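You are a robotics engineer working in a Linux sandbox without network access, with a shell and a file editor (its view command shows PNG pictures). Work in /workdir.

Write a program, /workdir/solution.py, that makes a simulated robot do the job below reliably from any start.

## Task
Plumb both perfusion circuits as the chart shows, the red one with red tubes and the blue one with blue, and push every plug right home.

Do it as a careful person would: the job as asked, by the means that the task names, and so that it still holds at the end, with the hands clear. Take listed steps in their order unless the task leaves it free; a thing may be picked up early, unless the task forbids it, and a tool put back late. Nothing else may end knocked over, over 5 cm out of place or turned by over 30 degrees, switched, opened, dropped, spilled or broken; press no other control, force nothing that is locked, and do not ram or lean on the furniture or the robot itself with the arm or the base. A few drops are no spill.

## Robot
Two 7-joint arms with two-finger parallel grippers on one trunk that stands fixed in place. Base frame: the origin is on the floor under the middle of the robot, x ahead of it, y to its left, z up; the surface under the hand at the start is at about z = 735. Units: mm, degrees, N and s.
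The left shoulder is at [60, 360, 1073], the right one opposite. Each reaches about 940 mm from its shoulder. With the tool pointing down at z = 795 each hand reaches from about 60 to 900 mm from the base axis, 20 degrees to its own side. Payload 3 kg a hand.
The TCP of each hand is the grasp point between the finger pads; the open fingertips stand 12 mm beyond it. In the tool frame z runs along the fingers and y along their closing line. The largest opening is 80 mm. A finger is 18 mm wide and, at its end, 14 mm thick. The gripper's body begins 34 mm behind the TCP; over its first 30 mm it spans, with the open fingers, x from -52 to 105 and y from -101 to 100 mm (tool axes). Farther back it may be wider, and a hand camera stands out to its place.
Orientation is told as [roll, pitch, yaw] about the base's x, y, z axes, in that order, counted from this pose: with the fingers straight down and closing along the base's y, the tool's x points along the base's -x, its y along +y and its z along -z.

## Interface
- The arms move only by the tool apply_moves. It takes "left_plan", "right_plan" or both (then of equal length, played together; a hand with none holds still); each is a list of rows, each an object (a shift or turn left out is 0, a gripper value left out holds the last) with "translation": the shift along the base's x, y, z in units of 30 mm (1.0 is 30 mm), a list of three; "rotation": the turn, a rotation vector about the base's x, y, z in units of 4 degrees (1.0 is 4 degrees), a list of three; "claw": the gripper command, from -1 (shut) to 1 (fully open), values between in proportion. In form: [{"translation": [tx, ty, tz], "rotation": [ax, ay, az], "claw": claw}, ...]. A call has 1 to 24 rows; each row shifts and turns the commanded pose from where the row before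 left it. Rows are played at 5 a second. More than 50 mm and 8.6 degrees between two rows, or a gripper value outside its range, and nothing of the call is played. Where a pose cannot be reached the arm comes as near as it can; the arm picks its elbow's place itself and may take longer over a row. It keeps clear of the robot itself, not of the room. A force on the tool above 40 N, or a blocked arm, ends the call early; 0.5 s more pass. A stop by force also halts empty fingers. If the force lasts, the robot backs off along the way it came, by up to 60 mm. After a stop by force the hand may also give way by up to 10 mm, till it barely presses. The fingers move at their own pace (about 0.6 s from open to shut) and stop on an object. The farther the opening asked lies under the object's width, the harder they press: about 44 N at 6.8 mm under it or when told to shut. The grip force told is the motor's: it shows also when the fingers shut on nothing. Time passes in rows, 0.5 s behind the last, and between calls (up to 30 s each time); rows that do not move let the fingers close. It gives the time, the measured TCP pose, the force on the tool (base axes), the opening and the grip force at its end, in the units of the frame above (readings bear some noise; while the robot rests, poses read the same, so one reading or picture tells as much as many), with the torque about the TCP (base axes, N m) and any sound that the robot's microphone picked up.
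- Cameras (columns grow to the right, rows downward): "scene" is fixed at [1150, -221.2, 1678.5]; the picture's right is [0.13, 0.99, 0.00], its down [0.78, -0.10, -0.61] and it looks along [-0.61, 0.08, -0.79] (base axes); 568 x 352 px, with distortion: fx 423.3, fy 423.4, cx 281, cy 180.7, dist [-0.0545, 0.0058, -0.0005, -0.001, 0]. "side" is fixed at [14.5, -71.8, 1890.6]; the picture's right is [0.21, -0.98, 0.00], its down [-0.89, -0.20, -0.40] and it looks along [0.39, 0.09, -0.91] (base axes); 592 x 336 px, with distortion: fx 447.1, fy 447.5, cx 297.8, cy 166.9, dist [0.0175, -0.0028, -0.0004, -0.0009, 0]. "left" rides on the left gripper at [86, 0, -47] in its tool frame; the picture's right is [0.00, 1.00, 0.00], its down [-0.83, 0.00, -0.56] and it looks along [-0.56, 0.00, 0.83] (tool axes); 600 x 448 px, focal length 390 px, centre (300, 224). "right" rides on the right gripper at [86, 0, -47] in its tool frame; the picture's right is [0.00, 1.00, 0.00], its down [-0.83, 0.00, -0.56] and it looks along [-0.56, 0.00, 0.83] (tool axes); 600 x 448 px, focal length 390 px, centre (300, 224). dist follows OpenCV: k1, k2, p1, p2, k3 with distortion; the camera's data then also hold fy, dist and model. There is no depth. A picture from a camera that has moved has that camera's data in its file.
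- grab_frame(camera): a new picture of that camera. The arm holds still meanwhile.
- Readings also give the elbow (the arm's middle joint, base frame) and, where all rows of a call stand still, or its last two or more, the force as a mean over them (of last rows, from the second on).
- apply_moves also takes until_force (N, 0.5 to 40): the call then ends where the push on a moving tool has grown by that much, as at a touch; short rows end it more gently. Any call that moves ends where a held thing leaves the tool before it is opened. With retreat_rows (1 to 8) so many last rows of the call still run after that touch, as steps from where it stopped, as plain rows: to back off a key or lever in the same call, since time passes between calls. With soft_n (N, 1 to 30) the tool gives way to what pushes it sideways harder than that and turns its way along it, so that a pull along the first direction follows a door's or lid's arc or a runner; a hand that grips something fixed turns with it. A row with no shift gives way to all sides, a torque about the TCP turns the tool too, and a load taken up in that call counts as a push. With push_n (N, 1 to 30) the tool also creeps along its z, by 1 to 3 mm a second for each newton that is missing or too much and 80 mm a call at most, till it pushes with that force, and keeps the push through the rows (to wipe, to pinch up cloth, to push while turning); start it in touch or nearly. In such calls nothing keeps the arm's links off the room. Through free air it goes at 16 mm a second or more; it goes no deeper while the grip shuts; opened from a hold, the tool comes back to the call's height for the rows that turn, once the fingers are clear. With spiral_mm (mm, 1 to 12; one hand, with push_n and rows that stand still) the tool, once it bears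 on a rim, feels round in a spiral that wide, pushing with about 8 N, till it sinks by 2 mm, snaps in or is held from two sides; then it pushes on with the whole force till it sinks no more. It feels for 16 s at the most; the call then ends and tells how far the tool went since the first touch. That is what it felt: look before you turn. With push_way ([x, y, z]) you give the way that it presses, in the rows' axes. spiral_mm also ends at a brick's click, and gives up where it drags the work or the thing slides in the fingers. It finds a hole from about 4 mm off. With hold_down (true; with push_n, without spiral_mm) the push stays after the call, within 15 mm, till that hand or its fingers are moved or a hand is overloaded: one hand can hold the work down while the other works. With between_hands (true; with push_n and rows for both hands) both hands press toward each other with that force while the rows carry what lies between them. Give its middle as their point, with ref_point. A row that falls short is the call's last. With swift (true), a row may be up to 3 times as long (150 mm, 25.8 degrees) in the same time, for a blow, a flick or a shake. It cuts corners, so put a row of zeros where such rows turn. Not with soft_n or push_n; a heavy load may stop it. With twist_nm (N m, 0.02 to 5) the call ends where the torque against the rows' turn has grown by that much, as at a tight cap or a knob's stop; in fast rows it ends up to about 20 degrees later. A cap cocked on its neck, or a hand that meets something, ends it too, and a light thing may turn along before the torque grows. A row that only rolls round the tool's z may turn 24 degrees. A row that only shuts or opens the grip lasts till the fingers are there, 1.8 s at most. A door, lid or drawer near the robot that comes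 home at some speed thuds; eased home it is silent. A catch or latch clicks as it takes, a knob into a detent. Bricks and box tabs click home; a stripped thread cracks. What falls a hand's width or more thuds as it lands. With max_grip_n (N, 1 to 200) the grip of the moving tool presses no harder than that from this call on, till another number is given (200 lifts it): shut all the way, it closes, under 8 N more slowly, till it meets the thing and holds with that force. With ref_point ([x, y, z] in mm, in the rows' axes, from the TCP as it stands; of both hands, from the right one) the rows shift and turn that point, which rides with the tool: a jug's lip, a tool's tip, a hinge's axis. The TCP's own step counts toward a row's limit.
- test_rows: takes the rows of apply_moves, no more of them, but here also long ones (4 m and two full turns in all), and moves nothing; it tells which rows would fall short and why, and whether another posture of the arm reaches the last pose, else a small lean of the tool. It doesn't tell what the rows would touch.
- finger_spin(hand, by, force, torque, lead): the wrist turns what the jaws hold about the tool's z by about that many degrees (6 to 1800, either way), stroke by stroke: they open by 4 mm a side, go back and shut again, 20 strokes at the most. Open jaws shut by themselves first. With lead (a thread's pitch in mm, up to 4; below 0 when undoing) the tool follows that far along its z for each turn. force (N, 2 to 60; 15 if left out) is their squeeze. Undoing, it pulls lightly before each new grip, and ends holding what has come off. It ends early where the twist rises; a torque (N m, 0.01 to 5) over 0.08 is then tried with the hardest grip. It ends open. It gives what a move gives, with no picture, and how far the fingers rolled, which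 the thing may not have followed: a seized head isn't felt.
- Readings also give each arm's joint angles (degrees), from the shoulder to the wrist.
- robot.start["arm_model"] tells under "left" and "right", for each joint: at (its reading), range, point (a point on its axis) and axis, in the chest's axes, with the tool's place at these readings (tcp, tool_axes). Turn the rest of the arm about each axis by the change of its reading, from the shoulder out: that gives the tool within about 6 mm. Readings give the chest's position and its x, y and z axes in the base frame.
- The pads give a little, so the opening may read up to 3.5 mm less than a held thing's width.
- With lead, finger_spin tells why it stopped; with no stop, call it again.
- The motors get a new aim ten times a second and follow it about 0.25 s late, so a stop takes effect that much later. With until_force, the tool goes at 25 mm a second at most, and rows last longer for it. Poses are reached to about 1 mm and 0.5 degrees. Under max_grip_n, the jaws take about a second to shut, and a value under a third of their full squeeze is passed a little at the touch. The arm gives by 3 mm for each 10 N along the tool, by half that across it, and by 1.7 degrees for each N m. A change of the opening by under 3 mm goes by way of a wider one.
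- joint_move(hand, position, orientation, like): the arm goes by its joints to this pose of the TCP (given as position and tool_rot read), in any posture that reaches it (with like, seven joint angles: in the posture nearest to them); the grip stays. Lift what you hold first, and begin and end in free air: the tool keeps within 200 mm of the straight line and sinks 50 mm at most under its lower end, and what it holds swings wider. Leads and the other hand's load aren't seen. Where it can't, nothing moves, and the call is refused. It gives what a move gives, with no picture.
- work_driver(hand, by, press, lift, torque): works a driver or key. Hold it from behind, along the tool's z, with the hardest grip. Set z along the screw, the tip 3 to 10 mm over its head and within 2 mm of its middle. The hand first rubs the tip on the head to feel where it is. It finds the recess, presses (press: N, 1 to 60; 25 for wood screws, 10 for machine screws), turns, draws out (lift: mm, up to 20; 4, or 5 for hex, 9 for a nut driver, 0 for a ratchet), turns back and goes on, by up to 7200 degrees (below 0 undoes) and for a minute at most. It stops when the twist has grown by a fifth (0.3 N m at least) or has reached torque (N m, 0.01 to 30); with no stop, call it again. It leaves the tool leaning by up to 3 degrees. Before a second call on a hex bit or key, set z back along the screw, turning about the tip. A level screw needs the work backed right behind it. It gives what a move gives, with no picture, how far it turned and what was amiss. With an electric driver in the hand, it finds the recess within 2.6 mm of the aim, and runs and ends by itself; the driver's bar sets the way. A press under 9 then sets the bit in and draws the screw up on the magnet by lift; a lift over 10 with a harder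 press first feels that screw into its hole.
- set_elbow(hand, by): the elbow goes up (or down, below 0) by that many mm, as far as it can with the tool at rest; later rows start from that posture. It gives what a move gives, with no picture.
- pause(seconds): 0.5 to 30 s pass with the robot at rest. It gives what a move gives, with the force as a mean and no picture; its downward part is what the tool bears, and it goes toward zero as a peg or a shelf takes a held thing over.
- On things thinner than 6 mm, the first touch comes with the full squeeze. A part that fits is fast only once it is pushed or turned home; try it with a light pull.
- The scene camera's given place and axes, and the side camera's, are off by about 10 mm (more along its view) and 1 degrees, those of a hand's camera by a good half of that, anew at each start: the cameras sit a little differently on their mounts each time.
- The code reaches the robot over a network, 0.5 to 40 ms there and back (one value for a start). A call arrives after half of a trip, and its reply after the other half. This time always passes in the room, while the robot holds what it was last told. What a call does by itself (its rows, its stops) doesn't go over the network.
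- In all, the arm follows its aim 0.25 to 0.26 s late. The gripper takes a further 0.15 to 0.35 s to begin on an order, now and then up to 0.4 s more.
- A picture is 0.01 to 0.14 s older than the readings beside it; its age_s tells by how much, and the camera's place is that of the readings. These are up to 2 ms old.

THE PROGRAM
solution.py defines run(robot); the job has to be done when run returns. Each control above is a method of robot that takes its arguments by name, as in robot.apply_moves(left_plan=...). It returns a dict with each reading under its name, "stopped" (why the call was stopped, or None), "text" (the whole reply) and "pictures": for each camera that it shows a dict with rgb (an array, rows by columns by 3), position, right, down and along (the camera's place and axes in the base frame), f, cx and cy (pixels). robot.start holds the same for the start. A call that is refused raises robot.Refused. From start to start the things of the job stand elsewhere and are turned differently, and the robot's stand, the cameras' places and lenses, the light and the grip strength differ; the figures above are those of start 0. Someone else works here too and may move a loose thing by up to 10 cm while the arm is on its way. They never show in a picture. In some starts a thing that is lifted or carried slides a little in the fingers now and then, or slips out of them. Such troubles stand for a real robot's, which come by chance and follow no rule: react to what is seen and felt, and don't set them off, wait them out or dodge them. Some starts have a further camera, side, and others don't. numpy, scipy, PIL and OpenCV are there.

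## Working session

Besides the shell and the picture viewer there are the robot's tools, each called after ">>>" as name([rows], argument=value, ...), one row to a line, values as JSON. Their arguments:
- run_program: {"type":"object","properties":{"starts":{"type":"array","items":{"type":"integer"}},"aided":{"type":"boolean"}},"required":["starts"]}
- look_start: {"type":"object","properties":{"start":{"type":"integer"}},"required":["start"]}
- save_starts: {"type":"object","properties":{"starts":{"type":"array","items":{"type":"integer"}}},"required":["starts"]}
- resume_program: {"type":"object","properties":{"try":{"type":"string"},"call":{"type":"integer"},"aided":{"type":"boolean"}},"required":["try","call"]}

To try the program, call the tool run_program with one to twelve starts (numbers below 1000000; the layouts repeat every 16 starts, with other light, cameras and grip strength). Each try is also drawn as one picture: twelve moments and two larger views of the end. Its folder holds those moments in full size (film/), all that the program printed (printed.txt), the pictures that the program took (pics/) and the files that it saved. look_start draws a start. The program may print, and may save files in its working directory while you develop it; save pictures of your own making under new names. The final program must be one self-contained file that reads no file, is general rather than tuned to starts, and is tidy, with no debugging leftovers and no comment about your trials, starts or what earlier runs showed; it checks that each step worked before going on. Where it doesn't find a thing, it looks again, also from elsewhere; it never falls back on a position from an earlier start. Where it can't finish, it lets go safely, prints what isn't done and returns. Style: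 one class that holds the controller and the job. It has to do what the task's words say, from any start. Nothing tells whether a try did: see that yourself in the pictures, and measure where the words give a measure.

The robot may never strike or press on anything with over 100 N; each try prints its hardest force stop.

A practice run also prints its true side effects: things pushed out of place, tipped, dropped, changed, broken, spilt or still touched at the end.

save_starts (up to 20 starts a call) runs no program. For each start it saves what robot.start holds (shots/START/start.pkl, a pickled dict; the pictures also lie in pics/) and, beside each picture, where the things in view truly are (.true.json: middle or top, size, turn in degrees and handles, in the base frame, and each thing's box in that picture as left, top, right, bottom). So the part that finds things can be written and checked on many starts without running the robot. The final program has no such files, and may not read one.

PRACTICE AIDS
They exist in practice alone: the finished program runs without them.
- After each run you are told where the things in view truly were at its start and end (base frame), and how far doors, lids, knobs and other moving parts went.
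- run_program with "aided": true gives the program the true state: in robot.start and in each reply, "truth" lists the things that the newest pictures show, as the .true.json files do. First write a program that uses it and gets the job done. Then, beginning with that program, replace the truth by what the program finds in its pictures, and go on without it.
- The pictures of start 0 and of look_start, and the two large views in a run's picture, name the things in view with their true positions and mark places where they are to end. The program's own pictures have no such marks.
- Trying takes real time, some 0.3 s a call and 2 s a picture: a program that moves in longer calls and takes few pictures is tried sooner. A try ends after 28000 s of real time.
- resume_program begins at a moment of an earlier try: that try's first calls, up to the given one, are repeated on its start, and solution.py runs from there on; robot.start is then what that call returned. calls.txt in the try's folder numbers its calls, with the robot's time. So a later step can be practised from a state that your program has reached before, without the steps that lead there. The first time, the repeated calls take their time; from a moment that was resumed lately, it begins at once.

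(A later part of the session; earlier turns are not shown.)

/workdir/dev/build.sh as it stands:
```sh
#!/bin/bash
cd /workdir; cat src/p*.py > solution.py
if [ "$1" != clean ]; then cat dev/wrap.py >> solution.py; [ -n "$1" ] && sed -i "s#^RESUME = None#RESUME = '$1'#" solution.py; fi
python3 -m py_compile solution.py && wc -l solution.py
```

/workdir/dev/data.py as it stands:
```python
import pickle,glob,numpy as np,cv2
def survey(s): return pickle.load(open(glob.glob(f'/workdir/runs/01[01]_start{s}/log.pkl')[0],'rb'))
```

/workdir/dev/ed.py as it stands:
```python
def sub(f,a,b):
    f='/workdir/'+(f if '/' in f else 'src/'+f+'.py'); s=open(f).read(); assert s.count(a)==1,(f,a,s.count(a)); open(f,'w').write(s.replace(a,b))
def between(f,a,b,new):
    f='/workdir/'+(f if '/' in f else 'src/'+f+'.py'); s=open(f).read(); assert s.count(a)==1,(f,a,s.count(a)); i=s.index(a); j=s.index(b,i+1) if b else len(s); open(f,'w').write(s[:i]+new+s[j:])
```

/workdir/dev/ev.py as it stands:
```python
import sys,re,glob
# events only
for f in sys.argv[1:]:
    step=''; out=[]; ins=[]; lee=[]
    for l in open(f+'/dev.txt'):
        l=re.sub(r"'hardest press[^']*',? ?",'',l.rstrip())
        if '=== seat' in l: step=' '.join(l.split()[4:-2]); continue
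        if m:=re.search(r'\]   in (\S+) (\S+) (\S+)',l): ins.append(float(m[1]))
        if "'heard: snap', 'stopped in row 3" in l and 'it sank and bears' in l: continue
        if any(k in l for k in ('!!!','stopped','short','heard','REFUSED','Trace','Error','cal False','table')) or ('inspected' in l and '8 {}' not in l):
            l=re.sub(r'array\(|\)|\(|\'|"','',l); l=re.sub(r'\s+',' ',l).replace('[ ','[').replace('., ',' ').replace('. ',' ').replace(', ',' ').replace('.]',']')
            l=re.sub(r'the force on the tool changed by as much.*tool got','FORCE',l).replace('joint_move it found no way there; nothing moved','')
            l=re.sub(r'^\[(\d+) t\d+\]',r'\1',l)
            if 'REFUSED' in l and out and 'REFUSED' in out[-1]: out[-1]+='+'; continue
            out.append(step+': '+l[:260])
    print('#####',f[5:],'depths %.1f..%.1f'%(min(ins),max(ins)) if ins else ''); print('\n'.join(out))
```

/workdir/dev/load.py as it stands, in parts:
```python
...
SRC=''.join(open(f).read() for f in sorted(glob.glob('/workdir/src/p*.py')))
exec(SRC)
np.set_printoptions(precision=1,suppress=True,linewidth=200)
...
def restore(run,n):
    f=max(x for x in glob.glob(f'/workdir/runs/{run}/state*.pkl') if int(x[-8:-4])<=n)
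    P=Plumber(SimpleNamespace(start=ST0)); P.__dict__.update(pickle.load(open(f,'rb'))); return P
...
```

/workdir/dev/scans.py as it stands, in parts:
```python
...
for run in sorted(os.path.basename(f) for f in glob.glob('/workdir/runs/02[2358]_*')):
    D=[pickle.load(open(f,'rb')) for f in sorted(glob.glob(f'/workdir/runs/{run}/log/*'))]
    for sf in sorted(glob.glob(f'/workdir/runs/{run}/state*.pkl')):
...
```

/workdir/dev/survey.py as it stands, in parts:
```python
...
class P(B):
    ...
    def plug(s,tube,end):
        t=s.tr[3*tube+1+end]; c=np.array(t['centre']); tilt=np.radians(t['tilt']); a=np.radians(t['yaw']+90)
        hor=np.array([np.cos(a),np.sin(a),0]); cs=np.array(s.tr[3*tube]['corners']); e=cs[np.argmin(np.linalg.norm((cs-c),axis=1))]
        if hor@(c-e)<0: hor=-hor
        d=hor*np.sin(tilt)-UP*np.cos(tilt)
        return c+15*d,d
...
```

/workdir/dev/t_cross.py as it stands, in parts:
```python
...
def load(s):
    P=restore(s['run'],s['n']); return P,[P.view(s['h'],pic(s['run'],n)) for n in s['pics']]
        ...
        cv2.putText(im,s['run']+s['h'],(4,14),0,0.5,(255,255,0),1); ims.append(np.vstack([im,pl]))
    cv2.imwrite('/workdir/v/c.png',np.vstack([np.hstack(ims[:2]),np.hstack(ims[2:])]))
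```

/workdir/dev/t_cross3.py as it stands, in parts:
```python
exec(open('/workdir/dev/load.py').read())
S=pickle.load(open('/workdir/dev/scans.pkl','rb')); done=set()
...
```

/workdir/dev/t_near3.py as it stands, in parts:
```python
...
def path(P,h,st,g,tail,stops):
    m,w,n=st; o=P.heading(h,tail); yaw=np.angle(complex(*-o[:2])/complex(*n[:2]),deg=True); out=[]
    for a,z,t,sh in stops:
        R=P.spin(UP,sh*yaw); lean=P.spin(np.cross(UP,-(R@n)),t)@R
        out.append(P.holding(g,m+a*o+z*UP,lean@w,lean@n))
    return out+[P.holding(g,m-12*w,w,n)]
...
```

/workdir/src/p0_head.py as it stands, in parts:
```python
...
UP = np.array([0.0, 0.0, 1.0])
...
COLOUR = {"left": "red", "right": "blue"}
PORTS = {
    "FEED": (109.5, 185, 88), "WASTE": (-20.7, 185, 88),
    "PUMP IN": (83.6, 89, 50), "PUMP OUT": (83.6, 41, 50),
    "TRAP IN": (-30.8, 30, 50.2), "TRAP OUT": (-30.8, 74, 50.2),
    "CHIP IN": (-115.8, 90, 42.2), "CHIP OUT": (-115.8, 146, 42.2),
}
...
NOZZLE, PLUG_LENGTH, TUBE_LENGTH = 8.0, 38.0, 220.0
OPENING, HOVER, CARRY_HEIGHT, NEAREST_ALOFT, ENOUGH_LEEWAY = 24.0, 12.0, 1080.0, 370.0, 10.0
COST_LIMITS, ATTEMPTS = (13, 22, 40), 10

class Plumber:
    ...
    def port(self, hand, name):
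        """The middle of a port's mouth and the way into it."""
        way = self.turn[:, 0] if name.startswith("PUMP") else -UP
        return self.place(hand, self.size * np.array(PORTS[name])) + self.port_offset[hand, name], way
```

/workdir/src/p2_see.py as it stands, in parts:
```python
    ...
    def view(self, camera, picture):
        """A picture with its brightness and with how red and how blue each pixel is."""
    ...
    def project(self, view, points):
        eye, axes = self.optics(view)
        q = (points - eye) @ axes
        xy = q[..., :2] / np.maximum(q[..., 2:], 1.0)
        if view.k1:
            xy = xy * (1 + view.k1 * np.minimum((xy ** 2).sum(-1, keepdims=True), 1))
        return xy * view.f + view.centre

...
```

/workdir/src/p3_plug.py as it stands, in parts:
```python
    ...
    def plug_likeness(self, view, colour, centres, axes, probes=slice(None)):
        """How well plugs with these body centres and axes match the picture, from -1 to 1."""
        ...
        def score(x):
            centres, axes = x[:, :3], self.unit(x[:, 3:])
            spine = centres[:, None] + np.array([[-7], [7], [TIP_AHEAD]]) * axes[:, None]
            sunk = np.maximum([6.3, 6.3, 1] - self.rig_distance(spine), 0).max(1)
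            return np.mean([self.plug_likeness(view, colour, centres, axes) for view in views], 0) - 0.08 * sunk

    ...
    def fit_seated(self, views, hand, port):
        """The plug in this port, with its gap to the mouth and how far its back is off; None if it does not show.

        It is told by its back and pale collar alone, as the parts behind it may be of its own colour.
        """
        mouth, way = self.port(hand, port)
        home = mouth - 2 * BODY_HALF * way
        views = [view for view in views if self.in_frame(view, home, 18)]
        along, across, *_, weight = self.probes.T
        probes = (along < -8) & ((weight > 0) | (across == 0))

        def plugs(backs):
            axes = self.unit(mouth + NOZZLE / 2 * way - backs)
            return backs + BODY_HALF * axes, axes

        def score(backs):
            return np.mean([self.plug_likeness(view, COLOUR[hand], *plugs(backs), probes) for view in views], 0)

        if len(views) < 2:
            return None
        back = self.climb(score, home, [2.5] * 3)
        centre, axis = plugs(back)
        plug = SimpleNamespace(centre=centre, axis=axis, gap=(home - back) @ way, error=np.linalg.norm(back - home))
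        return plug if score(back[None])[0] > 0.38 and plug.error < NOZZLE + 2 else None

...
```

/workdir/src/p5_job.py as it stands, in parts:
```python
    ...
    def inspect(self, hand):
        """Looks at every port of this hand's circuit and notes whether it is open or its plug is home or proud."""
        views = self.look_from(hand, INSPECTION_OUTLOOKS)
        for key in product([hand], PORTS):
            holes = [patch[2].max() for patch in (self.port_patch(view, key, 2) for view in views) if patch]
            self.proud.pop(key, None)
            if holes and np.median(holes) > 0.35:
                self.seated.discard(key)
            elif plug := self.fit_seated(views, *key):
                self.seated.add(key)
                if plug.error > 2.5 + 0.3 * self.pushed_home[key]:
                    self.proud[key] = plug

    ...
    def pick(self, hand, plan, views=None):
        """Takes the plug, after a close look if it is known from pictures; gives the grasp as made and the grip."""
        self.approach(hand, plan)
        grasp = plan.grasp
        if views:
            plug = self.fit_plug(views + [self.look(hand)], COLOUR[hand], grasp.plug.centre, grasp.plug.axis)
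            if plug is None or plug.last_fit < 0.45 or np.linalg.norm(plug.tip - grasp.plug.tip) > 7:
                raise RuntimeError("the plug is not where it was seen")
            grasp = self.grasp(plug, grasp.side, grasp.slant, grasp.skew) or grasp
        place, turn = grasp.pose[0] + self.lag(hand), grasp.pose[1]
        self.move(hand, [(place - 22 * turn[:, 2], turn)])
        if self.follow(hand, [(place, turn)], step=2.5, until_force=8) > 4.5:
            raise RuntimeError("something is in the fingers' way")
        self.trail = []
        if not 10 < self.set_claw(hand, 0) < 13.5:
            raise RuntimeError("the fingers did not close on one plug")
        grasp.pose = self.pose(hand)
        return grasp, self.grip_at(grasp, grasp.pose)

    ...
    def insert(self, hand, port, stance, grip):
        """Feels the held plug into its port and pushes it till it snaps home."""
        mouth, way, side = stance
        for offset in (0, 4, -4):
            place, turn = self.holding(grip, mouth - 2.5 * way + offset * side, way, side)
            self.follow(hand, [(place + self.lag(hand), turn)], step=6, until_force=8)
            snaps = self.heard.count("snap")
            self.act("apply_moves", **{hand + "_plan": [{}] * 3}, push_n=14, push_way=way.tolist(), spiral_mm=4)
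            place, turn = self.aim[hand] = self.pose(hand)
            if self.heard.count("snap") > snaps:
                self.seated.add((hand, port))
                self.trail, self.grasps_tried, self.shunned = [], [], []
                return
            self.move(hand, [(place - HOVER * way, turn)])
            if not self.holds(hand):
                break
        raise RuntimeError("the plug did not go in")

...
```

View /workdir/v/m.png

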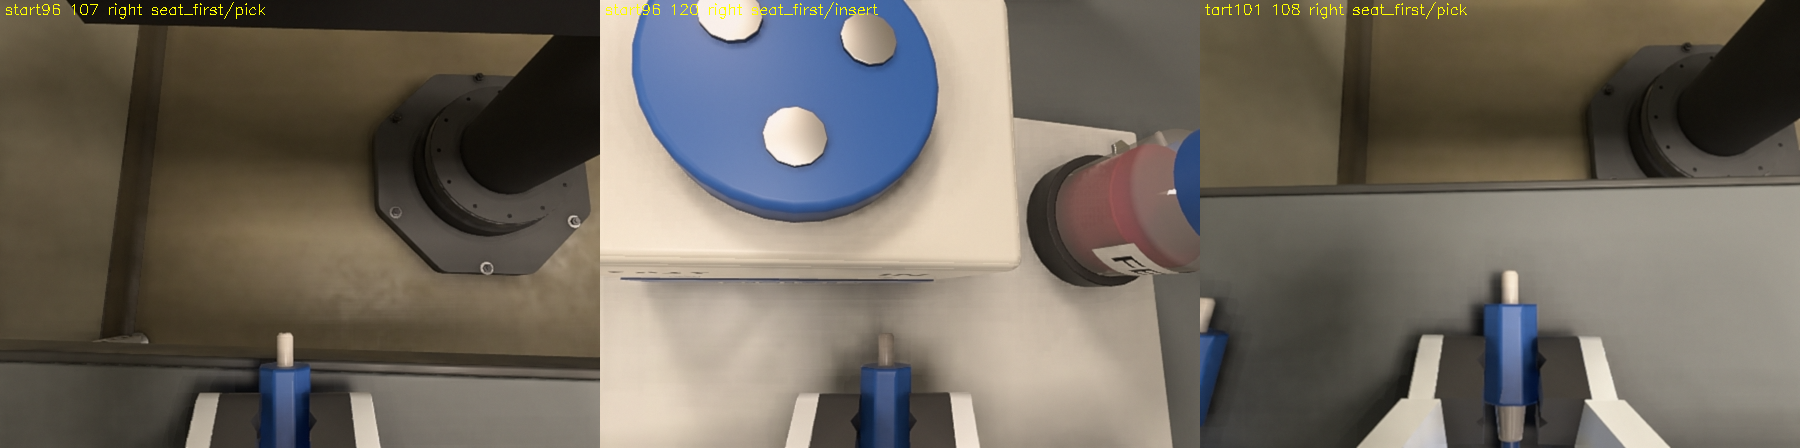

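```bash
cd /workdir/dev; cat > /tmp/e.py <<'E'
from ed import *
sub('p5_job','''                if plug.error > 2.5 + 0.3 * self.pushed_home[key]:
''','''                widest_gap = LEVEL_GAP if key[1].startswith("PUMP") else UPRIGHT_GAP
                if max(plug.gap - widest_gap, plug.error - 2.5) > 0.3 * self.pushed_home[key]:
''')
sub('p0_head','''COST_LIMITS, ATTEMPTS''','''# The widest gap that a plug which is home may seem to leave, in a level port and in an upright one.
LEVEL_GAP, UPRIGHT_GAP = 0.4, 1.3
COST_LIMITS, ATTEMPTS''')
sub('p5_job','turn)], step=6, until_force=8)','turn)], step=2.5, until_force=8)')
E
PYTHONPATH=. python3 /tmp/e.py; cd ..; cat > /tmp/t.py <<'E'
exec(open('/workdir/dev/load.py').read().replace("exec(SRC)","exec(SRC.replace('return plug if score(back','print(score(back[None]),score(home[None]),len(views),back-home);return plug if score(back'))"))
run='028_start101'; P=restore(run,9999); D=[pickle.load(open(f,'rb')) for f in sorted(glob.glob(f'/workdir/runs/{run}/log/*'))[-10:]]
V=[P.view('right',d) for d in D if d['cam']=='right']
for i in range(6): P.fit_seated(V,'right','TRAP IN')
for p in PORTS: print(p,end=' '); P.fit_seated(V,'right',p)
ims=[]
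for v,d in zip(V,D):
    x,y=P.project(v,P.port('right','TRAP IN')[0]+22*UP).astype(int); im=np.pad(d['rgb'],((60,60),(60,60),(0,0)))[max(y,0):,max(x,0):][:120,:120]
    if im.shape[:2]==(120,120): im=cv2.resize(im,(360,360),interpolation=cv2.INTER_CUBIC); cv2.circle(im,(181,181),2,(0,255,0),-1); ims.append(im)
ims+=[ims[0]*0]*(10-len(ims)); cv2.imwrite('/workdir/v/c.png',np.vstack([np.hstack(ims[:5]),np.hstack(ims[5:])])[...,::-1])
E
python3 /tmp/t.py
```

```text
[0.4] [0.3] 10 [-0.4 -0.1 -0.2]
[0.4] [0.3] 10 [-0.4 -0.1 -0.2]
[0.4] [0.3] 10 [-0.4 -0.1 -0.2]
[0.4] [0.3] 10 [-0.4 -0.1 -0.2]
[0.4] [0.3] 10 [-0.4 -0.1 -0.2]
[0.4] [0.3] 10 [-0.4 -0.1 -0.2]
FEED [0.7] [0.7] 5 [-0.2 -0.2  0.2]
WASTE [0.8] [0.8] 10 [0.1 0.  0.1]
PUMP IN [0.6] [0.6] 10 [ 0.9  0.2 -0.1]
PUMP OUT [0.6] [0.5] 10 [ 1.1  0.3 -0.6]
TRAP IN [0.4] [0.3] 10 [-0.4 -0.1 -0.2]
TRAP OUT [0.7] [0.6] 10 [ 1.  -0.1 -0. ]
CHIP IN [0.5] [0.5] 8 [-0.3  0.1 -0.5]
CHIP OUT [0.6] [0.6] 9 [-0.3 -0.1 -0.4]
```

View /workdir/v/c.png

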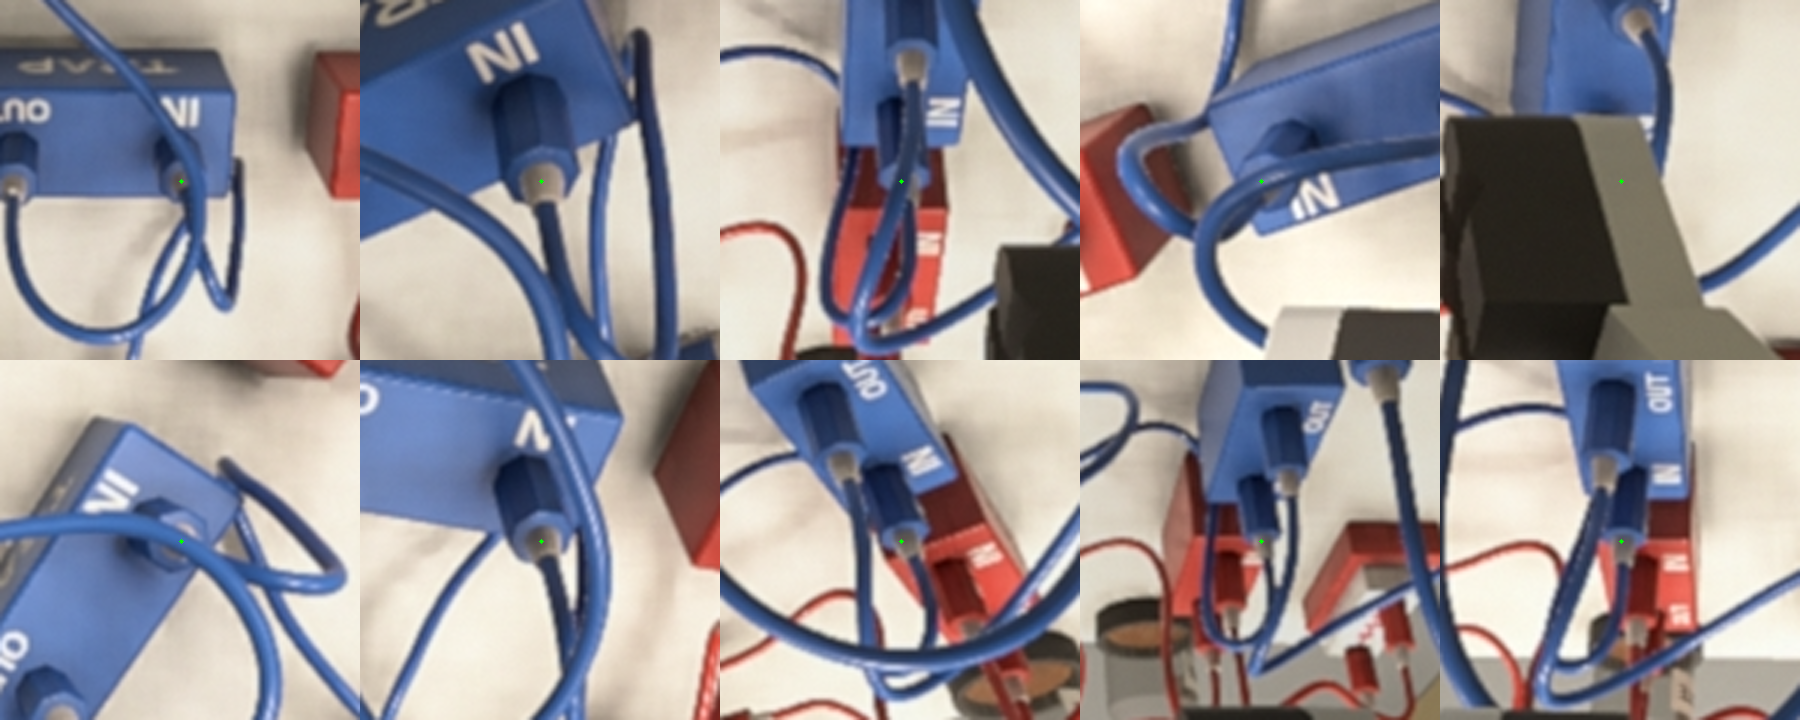

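```bash
cd /workdir/dev; cat > /tmp/e.py <<'E'
from ed import *
sub('p3_plug','''            return np.mean([self.plug_likeness(view, COLOUR[hand], *plugs(backs), probes) for view in views], 0)
''','''            fits = [self.plug_likeness(view, COLOUR[hand], *plugs(backs), probes) for view in views]
            return np.sort(fits, axis=0)[len(views) // 3:].mean(0)
''')
sub('p3_plug','''        It is told by its back and pale collar alone, as the parts behind it may be of its own colour.
''','''        It is told by its back and pale collar alone, as the parts behind it may be of its own colour,
        and by the better pictures alone, as tubes may hide it in some.
''')
E
PYTHONPATH=. python3 /tmp/e.py; cd ..; cat > dev/t_insp5.py <<'E'
exec(open('/workdir/dev/load.py').read().replace("exec(SRC)","exec(SRC.replace('return plug if score(back','plug.s=score(back[None])[0];return plug\\n        return plug if score(back'))"))
import os,collections
R=collections.defaultdict(list)
for run in sorted(os.path.basename(f) for f in glob.glob('/workdir/runs/028_*')+glob.glob('/workdir/runs/026_*')+glob.glob('/workdir/runs/023_start84')):
    P=restore(run,9999); D=[pickle.load(open(f,'rb')) for f in sorted(glob.glob(f'/workdir/runs/{run}/log/*'))]
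    from itertools import groupby
    for (tag,h),G in groupby(D,lambda d:(d['tag'],d['cam'])):
        if tag!='inspect': continue
        G=list(G); V=[P.view(h,d) for d in G]
        for port in PORTS:
            r=P.fit_seated(V,h,port); seated=(h,port) in G[0]['seated']
            if r is None: continue
            if not seated or r.s<.5 or r.error>2 or r.gap>(0.2 if 'PUMP' in port else 1): print(run,G[0]['n'],h,port,seated,'s%.2f e%.1f g%.1f'%(r.s,r.error,r.gap))
            if seated and run[2]=='8': R[port].append((r.s,r.error,r.gap))
for k,v in R.items(): v=np.array(v); print(k,len(v),'s min %.2f err max %.1f'%(v[:,0].min(),v[:,1].max()),'gap mean %.2f sd %.2f max %.2f'%(v[:,2].mean(),v[:,2].std(),v[:,2].max()))
E
python3 dev/t_insp5.py
```

```text
023_start84 298 left WASTE False s0.51 e11.8 g-10.1
023_start84 298 left TRAP IN True s0.91 e4.0 g1.8
023_start84 298 left TRAP OUT False s0.68 e16.2 g-15.2
023_start84 298 left CHIP IN False s-0.01 e13.7 g-1.0
023_start84 298 left CHIP OUT False s-0.08 e7.0 g2.7
023_start84 313 right WASTE False s0.89 e21.4 g-21.4
023_start84 313 right PUMP OUT False s0.04 e9.1 g-3.9
023_start84 313 right TRAP IN False s0.41 e9.7 g-6.3
023_start84 313 right TRAP OUT False s0.64 e15.8 g-14.7
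023_start84 313 right CHIP IN False s-0.06 e20.8 g15.7
023_start84 313 right CHIP OUT False s-0.12 e9.8 g0.9
023_start84 397 left WASTE False s0.51 e11.5 g-9.7
023_start84 397 left TRAP IN True s0.93 e4.3 g2.5
023_start84 397 left TRAP OUT False s0.52 e8.2 g-6.9
023_start84 397 left CHIP IN False s-0.02 e13.7 g-1.1
023_start84 397 left CHIP OUT False s-0.07 e6.5 g1.3
023_start84 412 right WASTE False s0.41 e14.6 g-13.8
023_start84 412 right PUMP OUT False s0.10 e10.5 g-5.0
023_start84 412 right TRAP IN False s0.53 e13.5 g-11.4
023_start84 412 right TRAP OUT False s0.40 e13.3 g-12.2
023_start84 412 right CHIP IN False s-0.06 e20.1 g14.4
023_start84 412 right CHIP OUT False s-0.06 e15.5 g-3.8
023_start84 498 left WASTE False s0.51 e11.4 g-9.7
023_start84 498 left TRAP IN True s0.92 e3.3 g1.9
023_start84 498 left TRAP OUT False s0.65 e15.0 g-13.4
023_start84 498 left CHIP IN False s-0.02 e23.7 g4.6
023_start84 498 left CHIP OUT False s-0.08 e4.6 g0.7
023_start84 513 right WASTE False s0.90 e21.4 g-21.3
023_start84 513 right PUMP OUT False s0.06 e12.3 g-6.0
023_start84 513 right TRAP IN False s0.37 e13.1 g-12.0
023_start84 513 right TRAP OUT False s0.58 e12.6 g-10.3
023_start84 513 right CHIP IN False s-0.11 e11.6 g0.1
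023_start84 513 right CHIP OUT False s-0.05 e15.3 g-3.3
023_start84 937 left TRAP IN True s0.89 e3.5 g2.0
023_start84 952 right FEED True s0.73 e1.2 g1.1
023_start84 952 right CHIP IN True s0.74 e1.4 g1.3
026_start24 415 left WASTE False s0.36 e10.8 g-9.8
026_start24 415 left PUMP OUT True s0.07 e9.0 g-3.2
026_start24 415 left TRAP IN True s0.83 e3.0 g1.4
026_start24 415 left TRAP OUT False s0.57 e20.0 g-19.8
026_start24 415 left CHIP IN False s-0.18 e13.3 g5.2
026_start24 415 left CHIP OUT False s-0.07 e13.7 g2.9
026_start24 430 right FEED True s0.91 e2.3 g0.8
026_start24 430 right WASTE False s0.45 e12.7 g-11.7
026_start24 430 right PUMP IN True s0.80 e2.1 g-1.8
026_start24 430 right TRAP IN False s0.41 e12.4 g-11.0
026_start24 430 right TRAP OUT False s0.49 e10.5 g-9.2
026_start24 430 right CHIP IN False s0.14 e14.9 g-7.5
026_start24 430 right CHIP OUT False s-0.09 e10.5 g2.4
026_start24 543 left WASTE False s0.43 e15.4 g-14.8
026_start24 543 left PUMP OUT False s0.11 e5.3 g-1.1
026_start24 543 left TRAP OUT True s0.43 e6.3 g-2.5
026_start24 543 left CHIP IN False s-0.16 e13.9 g1.8
026_start24 543 left CHIP OUT False s-0.08 e24.5 g-11.6
026_start24 558 right FEED True s0.90 e2.2 g0.5
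026_start24 558 right WASTE False s0.50 e14.8 g-14.4
026_start24 558 right TRAP IN False s0.36 e10.7 g-7.6
026_start24 558 right TRAP OUT False s0.64 e16.7 g-15.8
026_start24 558 right CHIP IN False s0.11 e17.2 g-3.2
026_start24 558 right CHIP OUT False s-0.13 e8.5 g5.3
026_start24 708 left WASTE False s0.37 e9.2 g-8.4
026_start24 708 left PUMP OUT False s0.08 e4.9 g-0.8
026_start24 708 left TRAP OUT False s0.61 e16.5 g-15.4
026_start24 708 left CHIP IN False s-0.16 e13.8 g1.9
026_start24 708 left CHIP OUT False s-0.10 e9.8 g1.2
026_start24 723 right FEED True s0.91 e2.2 g0.7
026_start24 723 right WASTE False s0.48 e14.2 g-13.2
026_start24 723 right TRAP OUT False s0.66 e15.4 g-14.1
026_start24 723 right CHIP IN False s0.01 e11.5 g-2.3
026_start24 723 right CHIP OUT False s-0.08 e9.8 g0.4
026_start24 750 left WASTE False s0.44 e15.3 g-14.5
026_start24 750 left PUMP OUT False s0.08 e4.9 g-0.7
026_start24 750 left TRAP OUT False s0.38 e7.0 g-4.8
026_start24 750 left CHIP IN False s-0.17 e16.6 g-1.3
026_start24 750 left CHIP OUT False s-0.08 e14.1 g3.6
026_start24 765 right FEED True s0.90 e2.1 g0.4
026_start24 765 right WASTE False s0.49 e12.0 g-10.3
026_start24 765 right PUMP OUT True s0.75 e2.2 g-1.9
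026_start24 765 right TRAP OUT False s0.51 e10.2 g-8.9
026_start24 765 right CHIP IN False s0.01 e14.1 g-5.6
026_start24 765 right CHIP OUT False s-0.14 e8.2 g4.8
026_start24 1076 left WASTE False s0.35 e10.7 g-9.6
026_start24 1076 left PUMP OUT False s0.08 e5.3 g-1.0
026_start24 1076 left TRAP OUT False s0.48 e10.7 g-9.4
026_start24 1076 left CHIP IN False s-0.19 e7.2 g5.3
026_start24 1076 left CHIP OUT False s-0.06 e14.0 g3.2
026_start24 1091 right FEED True s0.88 e2.4 g1.0
026_start24 1091 right WASTE False s0.70 e18.3 g-18.3
026_start24 1091 right TRAP IN True s0.57 e2.6 g0.4
026_start24 1091 right TRAP OUT True s0.83 e2.0 g1.5
026_start24 1091 right CHIP OUT False s-0.10 e13.6 g6.4
026_start24 1118 left WASTE False s0.35 e14.3 g-13.6
026_start24 1118 left PUMP OUT False s0.07 e5.4 g-1.2
026_start24 1118 left TRAP OUT False s0.63 e16.3 g-15.4
026_start24 1118 left CHIP IN False s-0.12 e25.5 g-10.8
026_start24 1118 left CHIP OUT False s-0.05 e33.6 g-10.5
026_start24 1133 right FEED True s0.89 e1.1 g1.1
026_start24 1133 right WASTE False s0.60 e15.6 g-14.7
026_start24 1133 right TRAP IN True s0.62 e2.4 g0.7
026_start24 1133 right TRAP OUT True s0.81 e1.9 g1.5
026_start24 1133 right CHIP OUT False s-0.15 e8.3 g5.0
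026_start24 1162 left FEED True s0.68 e3.5 g-1.5
026_start24 1162 left WASTE False s0.73 e20.2 g-20.2
026_start24 1162 left PUMP OUT False s0.08 e4.6 g-0.4
026_start24 1162 left TRAP OUT False s0.56 e14.1 g-12.1
026_start24 1162 left CHIP IN False s-0.03 e20.3 g11.9
026_start24 1162 left CHIP OUT False s-0.18 e23.3 g-7.3
026_start24 1177 right FEED True s0.88 e1.1 g1.1
026_start24 1177 right WASTE False s0.48 e13.0 g-12.8
026_start24 1177 right TRAP OUT True s0.86 e1.7 g1.4
026_start24 1177 right CHIP OUT False s-0.13 e7.3 g4.2
026_start24 1204 left WASTE False s0.37 e9.1 g-8.4
026_start24 1204 left PUMP OUT False s0.09 e5.1 g-0.7
026_start24 1204 left TRAP OUT False s0.46 e9.9 g-8.1
026_start24 1204 left CHIP IN False s-0.12 e25.2 g4.0
026_start24 1204 left CHIP OUT False s-0.06 e15.6 g-1.7
026_start24 1219 right WASTE False s0.57 e14.5 g-13.8
026_start24 1219 right PUMP IN True s0.79 e2.3 g-1.9
026_start24 1219 right TRAP OUT True s0.85 e2.1 g1.8
026_start24 1219 right CHIP OUT False s-0.15 e4.3 g0.4
028_start102 668 right CHIP OUT True s0.90 e1.3 g1.1
028_start97 708 right WASTE False s0.35 e13.5 g-12.5
028_start97 708 right CHIP OUT False s-0.08 e16.1 g-6.2
028_start99 550 left WASTE False s0.39 e13.2 g-11.9
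028_start99 550 left CHIP OUT False s-0.11 e4.8 g4.7
028_start99 571 right WASTE False s0.42 e13.5 g-12.7
028_start99 571 right CHIP OUT False s-0.10 e5.3 g0.4
FEED 14 s min 0.79 err max 1.5 gap mean 0.31 sd 0.23 max 0.78
WASTE 11 s min 0.88 err max 0.9 gap mean 0.16 sd 0.18 max 0.39
PUMP IN 14 s min 0.73 err max 1.4 gap mean -0.77 sd 0.35 max -0.14
PUMP OUT 14 s min 0.68 err max 1.4 gap mean -0.82 sd 0.31 max -0.21
TRAP IN 14 s min 0.56 err max 0.8 gap mean 0.05 sd 0.33 max 0.53
TRAP OUT 14 s min 0.80 err max 0.9 gap mean 0.20 sd 0.19 max 0.65
CHIP IN 14 s min 0.61 err max 1.1 gap mean 0.08 sd 0.33 max 0.56
CHIP OUT 11 s min 0.78 err max 1.4 gap mean 0.18 sd 0.42 max 1.13
```

```bash
cd /workdir/dev; cat > /tmp/e.py <<'E'
from ed import *
sub('p3_plug','''> 0.38 and plug.error < NOZZLE + 2 else None''','''> 0.45 and plug.gap > -3 and plug.error < NOZZLE + 2 else None''')
E
PYTHONPATH=. python3 /tmp/e.py; cd ..; dev/build.sh
```

```text
1425 solution.py
```

>>> run_program(starts=[113,115,104,110,105,103])

```text
start 113: the program ran to its end; ended at 1367 s after 749 calls; force stops 0; side effects: none; picture: runs/029_start113/film.png
truly, at the start (base frame, mm): red tube middle [671.0, 246.0, 740.0]; red plug middle [552.0, 192.0, 742.0], turned -66.0 degrees; red plug middle [791.0, 300.0, 741.0], turned -65.0 degrees; red tube middle [718.0, 274.0, 740.0]; red plug middle [592.0, 241.0, 746.0], turned -73.0 degrees; red plug middle [847.0, 297.0, 741.0], turned -82.0 degrees; red tube middle [609.0, 271.0, 739.0]; red plug middle [479.0, 288.0, 741.0], turned -97.0 degrees; red plug middle [739.0, 254.0, 741.0], turned -97.0 degrees; red tube middle [641.0, 232.0, 739.0]; red plug middle [511.0, 250.0, 741.0], turned -97.0 degrees; red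 plug middle [771.0, 216.0, 741.0], turned -96.0 degrees; blue tube middle [684.0, -350.0, 739.0]; blue plug middle [561.0, -305.0, 741.0], turned -109.0 degrees; blue plug middle [807.0, -394.0, 741.0], turned -109.0 degrees; blue tube middle [709.0, -355.0, 740.0]
truly, at the end (base frame, mm): red tube middle [566.0, 12.0, 839.0]; red plug middle [510.0, 40.0, 784.0], turned -29.0 degrees; red plug middle [595.0, 24.0, 792.0], turned 71.0 degrees; red tube middle [553.0, 112.0, 875.0]; red plug middle [605.0, 135.0, 830.0], turned 52.0 degrees; red plug middle [510.0, 96.0, 784.0], turned -148.0 degrees; red tube middle [624.0, -28.0, 793.0]; red plug middle [703.0, -9.0, 785.0], turned 91.0 degrees; red plug middle [595.0, -20.0, 792.0], turned 90.0 degrees; red tube middle [685.0, 87.0, 836.0]; red plug middle [735.0, 135.0, 830.0], turned -176.0 degrees; red plug middle [703.0, 39.0, 785.0], turned -90.0 degrees; blue tube middle [623.0, -74.0, 793.0]; blue plug middle [595.0, -80.0, 792.0], turned -89.0 degrees; blue plug middle [703.0, -91.0, 785.0], turned -91.0 degrees; blue tube middle [564.0, -109.0, 840.0]
Both circuits are plumbed and every plug is home.
seated 16 calls 749

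start 115: the program ran to its end; ended at 1247 s after 673 calls; force stops 0; side effects: none; picture: runs/029_start115/film.png
truly, at the start (base frame, mm): red tube middle [675.0, 350.0, 739.0]; red plug middle [556.0, 296.0, 741.0], turned -65.0 degrees; red plug middle [795.0, 404.0, 741.0], turned -67.0 degrees; red tube middle [561.0, 335.0, 739.0]; red plug middle [435.0, 372.0, 741.0], turned -103.0 degrees; red plug middle [684.0, 290.0, 741.0], turned -111.0 degrees; red tube middle [626.0, 427.0, 739.0]; red plug middle [496.0, 444.0, 741.0], turned -97.0 degrees; red plug middle [756.0, 410.0, 741.0], turned -97.0 degrees; red tube middle [580.0, 509.0, 739.0]; red plug middle [451.0, 530.0, 741.0], turned -99.0 degrees; red plug middle [709.0, 489.0, 741.0], turned -99.0 degrees; blue tube middle [551.0, -238.0, 739.0]; blue plug middle [421.0, -253.0, 741.0], turned -83.0 degrees; blue plug middle [681.0, -223.0, 741.0], turned -83.0 degrees; blue tube middle [586.0, -290.0, 739.0]
truly, at the end (base frame, mm): red tube middle [466.0, 111.0, 837.0]; red plug middle [410.0, 140.0, 784.0], turned -44.0 degrees; red plug middle [495.0, 124.0, 792.0], turned 86.0 degrees; red tube middle [458.0, 209.0, 873.0]; red plug middle [505.0, 235.0, 830.0], turned -178.0 degrees; red plug middle [410.0, 196.0, 784.0], turned 124.0 degrees; red tube middle [523.0, 77.0, 800.0]; red plug middle [603.0, 91.0, 785.0], turned 91.0 degrees; red plug middle [495.0, 80.0, 792.0], turned 91.0 degrees; red tube middle [584.0, 185.0, 836.0]; red plug middle [635.0, 235.0, 830.0], turned -165.0 degrees; red plug middle [603.0, 139.0, 785.0], turned -90.0 degrees; blue tube middle [467.0, -10.0, 838.0]; blue plug middle [410.0, -40.0, 784.0], turned -133.0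 degrees; blue plug middle [495.0, -24.0, 792.0], turned 94.0 degrees; blue tube middle [458.0, -107.0, 873.0]
red FEED: something is in the fingers' way
Both circuits are plumbed and every plug is home.
seated 16 calls 671

start 104: the program ran to its end; ended at 1198 s after 636 calls; force stops 0; side effects: none; picture: runs/029_start104/film.png
truly, at the start (base frame, mm): red tube middle [603.0, 268.0, 739.0]; red plug middle [478.0, 307.0, 741.0], turned -108.0 degrees; red plug middle [728.0, 229.0, 741.0], turned -107.0 degrees; red tube middle [538.0, 241.0, 739.0]; red plug middle [409.0, 262.0, 741.0], turned -105.0 degrees; red plug middle [668.0, 233.0, 741.0], turned -93.0 degrees; red tube middle [582.0, 306.0, 739.0]; red plug middle [456.0, 271.0, 741.0], turned -74.0 degrees; red plug middle [710.0, 335.0, 741.0], turned -79.0 degrees; red tube middle [537.0, 352.0, 739.0]; red plug middle [407.0, 335.0, 741.0], turned -83.0 degrees; red plug middle [667.0, 369.0, 741.0], turned -83.0 degrees; blue tube middle [668.0, -332.0, 739.0]; blue plug middle [540.0, -304.0, 741.0], turned -102.0 degrees; blue plug middle [796.0, -360.0, 741.0], turned -102.0 degrees; blue tube middle [543.0, -365.0, 739.0]
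truly, at the end (base frame, mm): red tube middle [508.0, 107.0, 873.0]; red plug middle [460.0, 96.0, 784.0], turned -58.0 degrees; red plug middle [555.0, 135.0, 830.0], turned 3.0 degrees; red tube middle [575.0, -23.0, 792.0]; red plug middle [653.0, -9.0, 785.0], turned 90.0 degrees; red plug middle [545.0, -20.0, 792.0], turned 90.0 degrees; red tube middle [517.0, 12.0, 837.0]; red plug middle [460.0, 40.0, 784.0], turned -30.0 degrees; red plug middle [545.0, 24.0, 792.0], turned 84.0 degrees; red tube middle [635.0, 86.0, 837.0]; red plug middle [653.0, 39.0, 785.0], turned 90.0 degrees; red plug middle [685.0, 135.0, 830.0], turned 6.0 degrees; blue tube middle [573.0, -77.0, 806.0]; blue plug middle [653.0, -91.0, 785.0], turned 89.0 degrees; blue plug middle [545.0, -80.0, 792.0], turned 91.0 degrees; blue tube middle [508.0, -208.0, 873.0]
Both circuits are plumbed and every plug is home.
seated 16 calls 634

start 110: the program ran to its end; ended at 1242 s after 677 calls; force stops 0; side effects: none; picture: runs/029_start110/film.png
truly, at the start (base frame, mm): red tube middle [584.0, 248.0, 739.0]; red plug middle [455.0, 225.0, 741.0], turned -80.0 degrees; red plug middle [713.0, 270.0, 741.0], turned -80.0 degrees; red tube middle [638.0, 237.0, 740.0]; red plug middle [508.0, 255.0, 741.0], turned -98.0 degrees; red plug middle [768.0, 220.0, 741.0], turned -98.0 degrees; red tube middle [558.0, 346.0, 739.0]; red plug middle [430.0, 318.0, 741.0], turned -78.0 degrees; red plug middle [687.0, 373.0, 741.0], turned -78.0 degrees; red tube middle [496.0, 272.0, 743.0]; red plug middle [378.0, 328.0, 741.0], turned -114.0 degrees; red plug middle [610.0, 209.0, 742.0], turned -120.0 degrees; blue tube middle [503.0, -329.0, 739.0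]; blue plug middle [372.0, -331.0, 741.0], turned -89.0 degrees; blue plug middle [634.0, -327.0, 741.0], turned -89.0 degrees; blue tube middle [586.0, -390.0, 741.0]
truly, at the end (base frame, mm): red tube middle [467.0, 12.0, 836.0]; red plug middle [410.0, 40.0, 784.0], turned -33.0 degrees; red plug middle [495.0, 24.0, 792.0], turned 86.0 degrees; red tube middle [460.0, 104.0, 872.0]; red plug middle [505.0, 135.0, 830.0], turned 176.0 degrees; red plug middle [410.0, 96.0, 784.0], turned 123.0 degrees; red tube middle [528.0, -18.0, 835.0]; red plug middle [603.0, -9.0, 785.0], turned 90.0 degrees; red plug middle [495.0, -20.0, 792.0], turned 90.0 degrees; red tube middle [584.0, 87.0, 835.0]; red plug middle [603.0, 39.0, 785.0], turned 90.0 degrees; red plug middle [635.0, 135.0, 830.0], turned 7.0 degrees; blue tube middle [584.0, -186.0, 837.0]; blue plug middle [603.0, -139.0, 785.0], turned 90.0 degrees; blue plug middle [635.0, -235.0, 830.0], turned 178.0 degrees; blue tube middle [468.0, -111.0, 838.0]
Both circuits are plumbed and every plug is home.
seated 16 calls 677

start 105: the program ran to its end; ended at 1347 s after 720 calls; force stops 0; side effects: none; picture: runs/029_start105/film.png
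truly, at the start (base frame, mm): red tube middle [696.0, 199.0, 739.0]; red plug middle [566.0, 186.0, 741.0], turned -85.0 degrees; red plug middle [827.0, 212.0, 741.0], turned -85.0 degrees; red tube middle [648.0, 205.0, 740.0]; red plug middle [517.0, 217.0, 741.0], turned -95.0 degrees; red plug middle [778.0, 194.0, 742.0], turned -95.0 degrees; red tube middle [623.0, 257.0, 740.0]; red plug middle [492.0, 264.0, 741.0], turned -93.0 degrees; red plug middle [754.0, 250.0, 742.0], turned -93.0 degrees; red tube middle [714.0, 262.0, 739.0]; red plug middle [587.0, 230.0, 741.0], turned -78.0 degrees; red plug middle [841.0, 294.0, 741.0], turned -76.0 degrees; blue tube middle [712.0, -417.0, 739.0]; blue plug middle [584.0, -441.0, 741.0], turned -73.0 degrees; blue plug middle [842.0, -413.0, 741.0], turned -92.0 degrees; blue tube middle [657.0, -427.0, 739.0]
truly, at the end (base frame, mm): red tube middle [567.0, -38.0, 836.0]; red plug middle [510.0, -10.0, 784.0], turned -30.0 degrees; red plug middle [595.0, -26.0, 792.0], turned 87.0 degrees; red tube middle [624.0, -73.0, 797.0]; red plug middle [703.0, -59.0, 785.0], turned 91.0 degrees; red plug middle [595.0, -70.0, 792.0], turned 91.0 degrees; red tube middle [685.0, 36.0, 835.0]; red plug middle [703.0, -11.0, 785.0], turned 90.0 degrees; red plug middle [735.0, 85.0, 830.0], turned 7.0 degrees; red tube middle [558.0, 57.0, 873.0]; red plug middle [510.0, 46.0, 784.0], turned -57.0 degrees; red plug middle [605.0, 85.0, 830.0], turned -9.0 degrees; blue tube middle [560.0, -259.0, 873.0]; blue plug middle [510.0, -246.0, 784.0], turned -122.0 degrees; blue plug middle [605.0, -285.0, 830.0], turned 179.0 degrees; blue tube middle [568.0, -161.0, 837.0]
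Both circuits are plumbed and every plug is home.
seated 16 calls 719

start 103: the program ran to its end; ended at 1131 s after 628 calls; force stops 0; side effects: none; picture: runs/029_start103/film.png
truly, at the start (base frame, mm): red tube middle [625.0, 202.0, 739.0]; red plug middle [494.0, 194.0, 741.0], turned -87.0 degrees; red plug middle [755.0, 209.0, 741.0], turned -87.0 degrees; red tube middle [580.0, 258.0, 739.0]; red plug middle [449.0, 251.0, 741.0], turned -88.0 degrees; red plug middle [711.0, 265.0, 741.0], turned -88.0 degrees; red tube middle [502.0, 255.0, 741.0]; red plug middle [374.0, 275.0, 741.0], turned -92.0 degrees; red plug middle [617.0, 198.0, 745.0], turned -127.0 degrees; red tube middle [500.0, 355.0, 739.0]; red plug middle [377.0, 401.0, 741.0], turned -111.0 degrees; red plug middle [623.0, 309.0, 741.0], turned -111.0 degrees; blue tube middle [627.0, -366.0, 739.0]; blue plug middle [497.0, -383.0, 741.0], turned -83.0 degrees; blue plug middle [757.0, -349.0, 741.0], turned -83.0 degrees; blue tube middle [596.0, -447.0, 739.0]
truly, at the end (base frame, mm): red tube middle [458.0, 57.0, 873.0]; red plug middle [410.0, 46.0, 784.0], turned -56.0 degrees; red plug middle [505.0, 85.0, 830.0], turned -10.0 degrees; red tube middle [524.0, -78.0, 792.0]; red plug middle [603.0, -59.0, 785.0], turned 90.0 degrees; red plug middle [495.0, -70.0, 792.0], turned 90.0 degrees; red tube middle [588.0, 34.0, 837.0]; red plug middle [635.0, 85.0, 830.0], turned -155.0 degrees; red plug middle [603.0, -11.0, 785.0], turned -90.0 degrees; red tube middle [467.0, -39.0, 838.0]; red plug middle [495.0, -26.0, 792.0], turned -94.0 degrees; red plug middle [410.0, -10.0, 784.0], turned 136.0 degrees; blue tube middle [460.0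, -257.0, 873.0]; blue plug middle [410.0, -246.0, 784.0], turned -113.0 degrees; blue plug middle [505.0, -285.0, 830.0], turned 179.0 degrees; blue tube middle [466.0, -160.0, 839.0]
Both circuits are plumbed and every plug is home.
seated 16 calls 626
```

```bash
cd /workdir; python3 dev/ev.py runs/029_*; python3 - <<'E'
import re,glob,numpy as np,collections
D=collections.defaultdict(list)
for f in glob.glob('/workdir/runs/029_*/dev.txt'):
    for m in re.finditer(r'# seat (\w) (.*) (?:\((\S+), (\S+)\)|None)',open(f).read()): D[m[2]].append((float(m[3] or 'nan'),float(m[4] or 'nan')))
for k,v in D.items(): v=np.array(v); print(k,len(v),'err max %.1f'%v[:,0].max(),'gap mean %.2f sd %.2f max %.2f'%(v[:,1].mean(),v[:,1].std(),v[:,1].max()))
E
```

```text
##### 029_start103 depths 7.7..10.6
r CHIP IN #1: 405 REFUSED  [-46 -73 106 153 55 43 69] [-37 -81 117 154 55 33 71]+
##### 029_start104 depths 7.0..9.9
l PUMP IN #1: 25 REFUSED  [16 3 9 139 -40 27 -100] [-20 -51 1 153 1 78 -19]+
##### 029_start105 depths 6.4..8.9
l CHIP IN #1: 315 plan 4 0s !!! sweep [-51 272 18] 23 lean25 lee43
l CHIP IN #1: 320 apply_moves [stopped in row 8 left hand: FORCE]
l CHIP IN #1: 320 short [-1.7 -6.6 1.2] [1 35 16 125 47 21 -121] [-0.3 0.0 1.1]
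l CHIP IN #2: 342 !!! table
l CHIP IN #3: 370 !!! table
r CHIP OUT #1: 600 !!! table
r CHIP OUT #2: 627 REFUSED  [-109 17 82 126 -119 -11 -90] [-92 -13 77 131 -42 25 -16]
##### 029_start110 depths 7.1..11.4
l CHIP IN #1: 316 plan 8 0s !!! sweep [-13 287 15] 112 lean0 lee24
l CHIP IN #1: 321 apply_moves [stopped in row 5 left hand: FORCE]
l CHIP IN #1: 321 short [-35 -97.7 -0.2] [13 27 1 140 -1 13 -84] [0.2 0.0 3.0]
l CHIP IN #2: 330 plan 8 0s !!! sweep [-8 294 14] 108 lean0 lee31
l CHIP IN #2: 334 apply_moves [stopped in row 19 left hand: FORCE]
l CHIP OUT #1: 492 !!! table
##### 029_start113 depths 4.5..10.5
l PUMP IN #1: 32 plan 9 0s !!! sweep [-20 275 16] 112 lean8 lee22
l PUMP IN #1: 37 apply_moves [stopped in row 20 left hand: FORCE]
l PUMP IN #1: 37 short [7.3 -56.8 0.3] [13 35 -4 123 -10 27 -52] [-0.9 0.6 4.3]
l PUMP OUT #1: 179 !!! lifts a covered tube
r WASTE #1: 613 inspected left 8 {left WASTE: 2.2}
r WASTE #1: 634 inspected right 8 {left WASTE: 2.2}
l WASTE #2: 644 apply_moves [stopped in row 3 left hand: FORCE]
l WASTE #2: 644 short [1.7 0.2 -6.1] [4 27 12 122 69 38 -129] [1.0 2.1 2.3]
l WASTE #2: 645 apply_moves [the left tool went since the first touch: [0.2 0.2 -1.5] stopped in row 3 left hand: it sank and bears again or is held from two sides; the commanded pose is now the measured one]
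l WASTE #2: 646 apply_moves [heard: pop]
l WASTE #2: 670 inspected left 8 {left WASTE: 3.0}
l WASTE #2: 691 inspected right 8 {left WASTE: 3.0}
l WASTE #3: 701 apply_moves [stopped in row 5 left hand: FORCE]
l WASTE #3: 701 short [1.8 0.8 -4.5] [11 27 3 122 76 44 -135] [0.7 -2.6 4.4]
l WASTE #3: 702 apply_moves [the left tool went since the first touch: [0.0 0.2 -4.6] stopped in row 3 left hand: it sank and bears again or is held from two sides; the commanded pose is now the measured one]
l WASTE #3: 703 apply_moves [heard: pop]
##### 029_start115 depths 7.3..8.9
l FEED #1: 74 apply_moves [stopped in row 8 left hand: FORCE]
l FEED #1: 74 short [2 -0.1 6.4] [-67 -67 110 137 84 81 -11] [-0.2 -0.2 1.0]
l FEED #1: 74 !!! setback something is in the fingers way w 23.6
l CHIP IN #1: 337 plan 2 0s !!! sweep [36 235 19] 24 lean25 lee13
l CHIP IN #1: 341 apply_moves [stopped in row 18 left hand: FORCE]
l CHIP IN #1: 341 short [0.3 2.5 7.8] [-41 40 40 133 -0 18 -98] [-0.1 0.0 0.2]
l CHIP IN #2: 351 plan 7 0s !!! sweep [38 246 14] 121 lean0 lee8
l CHIP OUT #1: 522 REFUSED  [-40 -77 116 157 68 28 54] [-37 -79 123 157 73 19 52]+
FEED 16 err max 1.5 gap mean 0.26 sd 0.28 max 0.76
WASTE 16 err max 3.0 gap mean 0.26 sd 0.44 max 1.50
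PUMP IN 16 err max 1.5 gap mean -0.84 sd 0.35 max -0.24
PUMP OUT 16 err max 1.6 gap mean -0.87 sd 0.28 max -0.35
TRAP IN 16 err max 0.7 gap mean 0.10 sd 0.29 max 0.44
TRAP OUT 16 err max 0.8 gap mean 0.16 sd 0.37 max 0.69
CHIP IN 16 err max 1.1 gap mean 0.04 sd 0.39 max 0.53
CHIP OUT 16 err max 1.2 gap mean 0.13 sd 0.29 max 0.58
```

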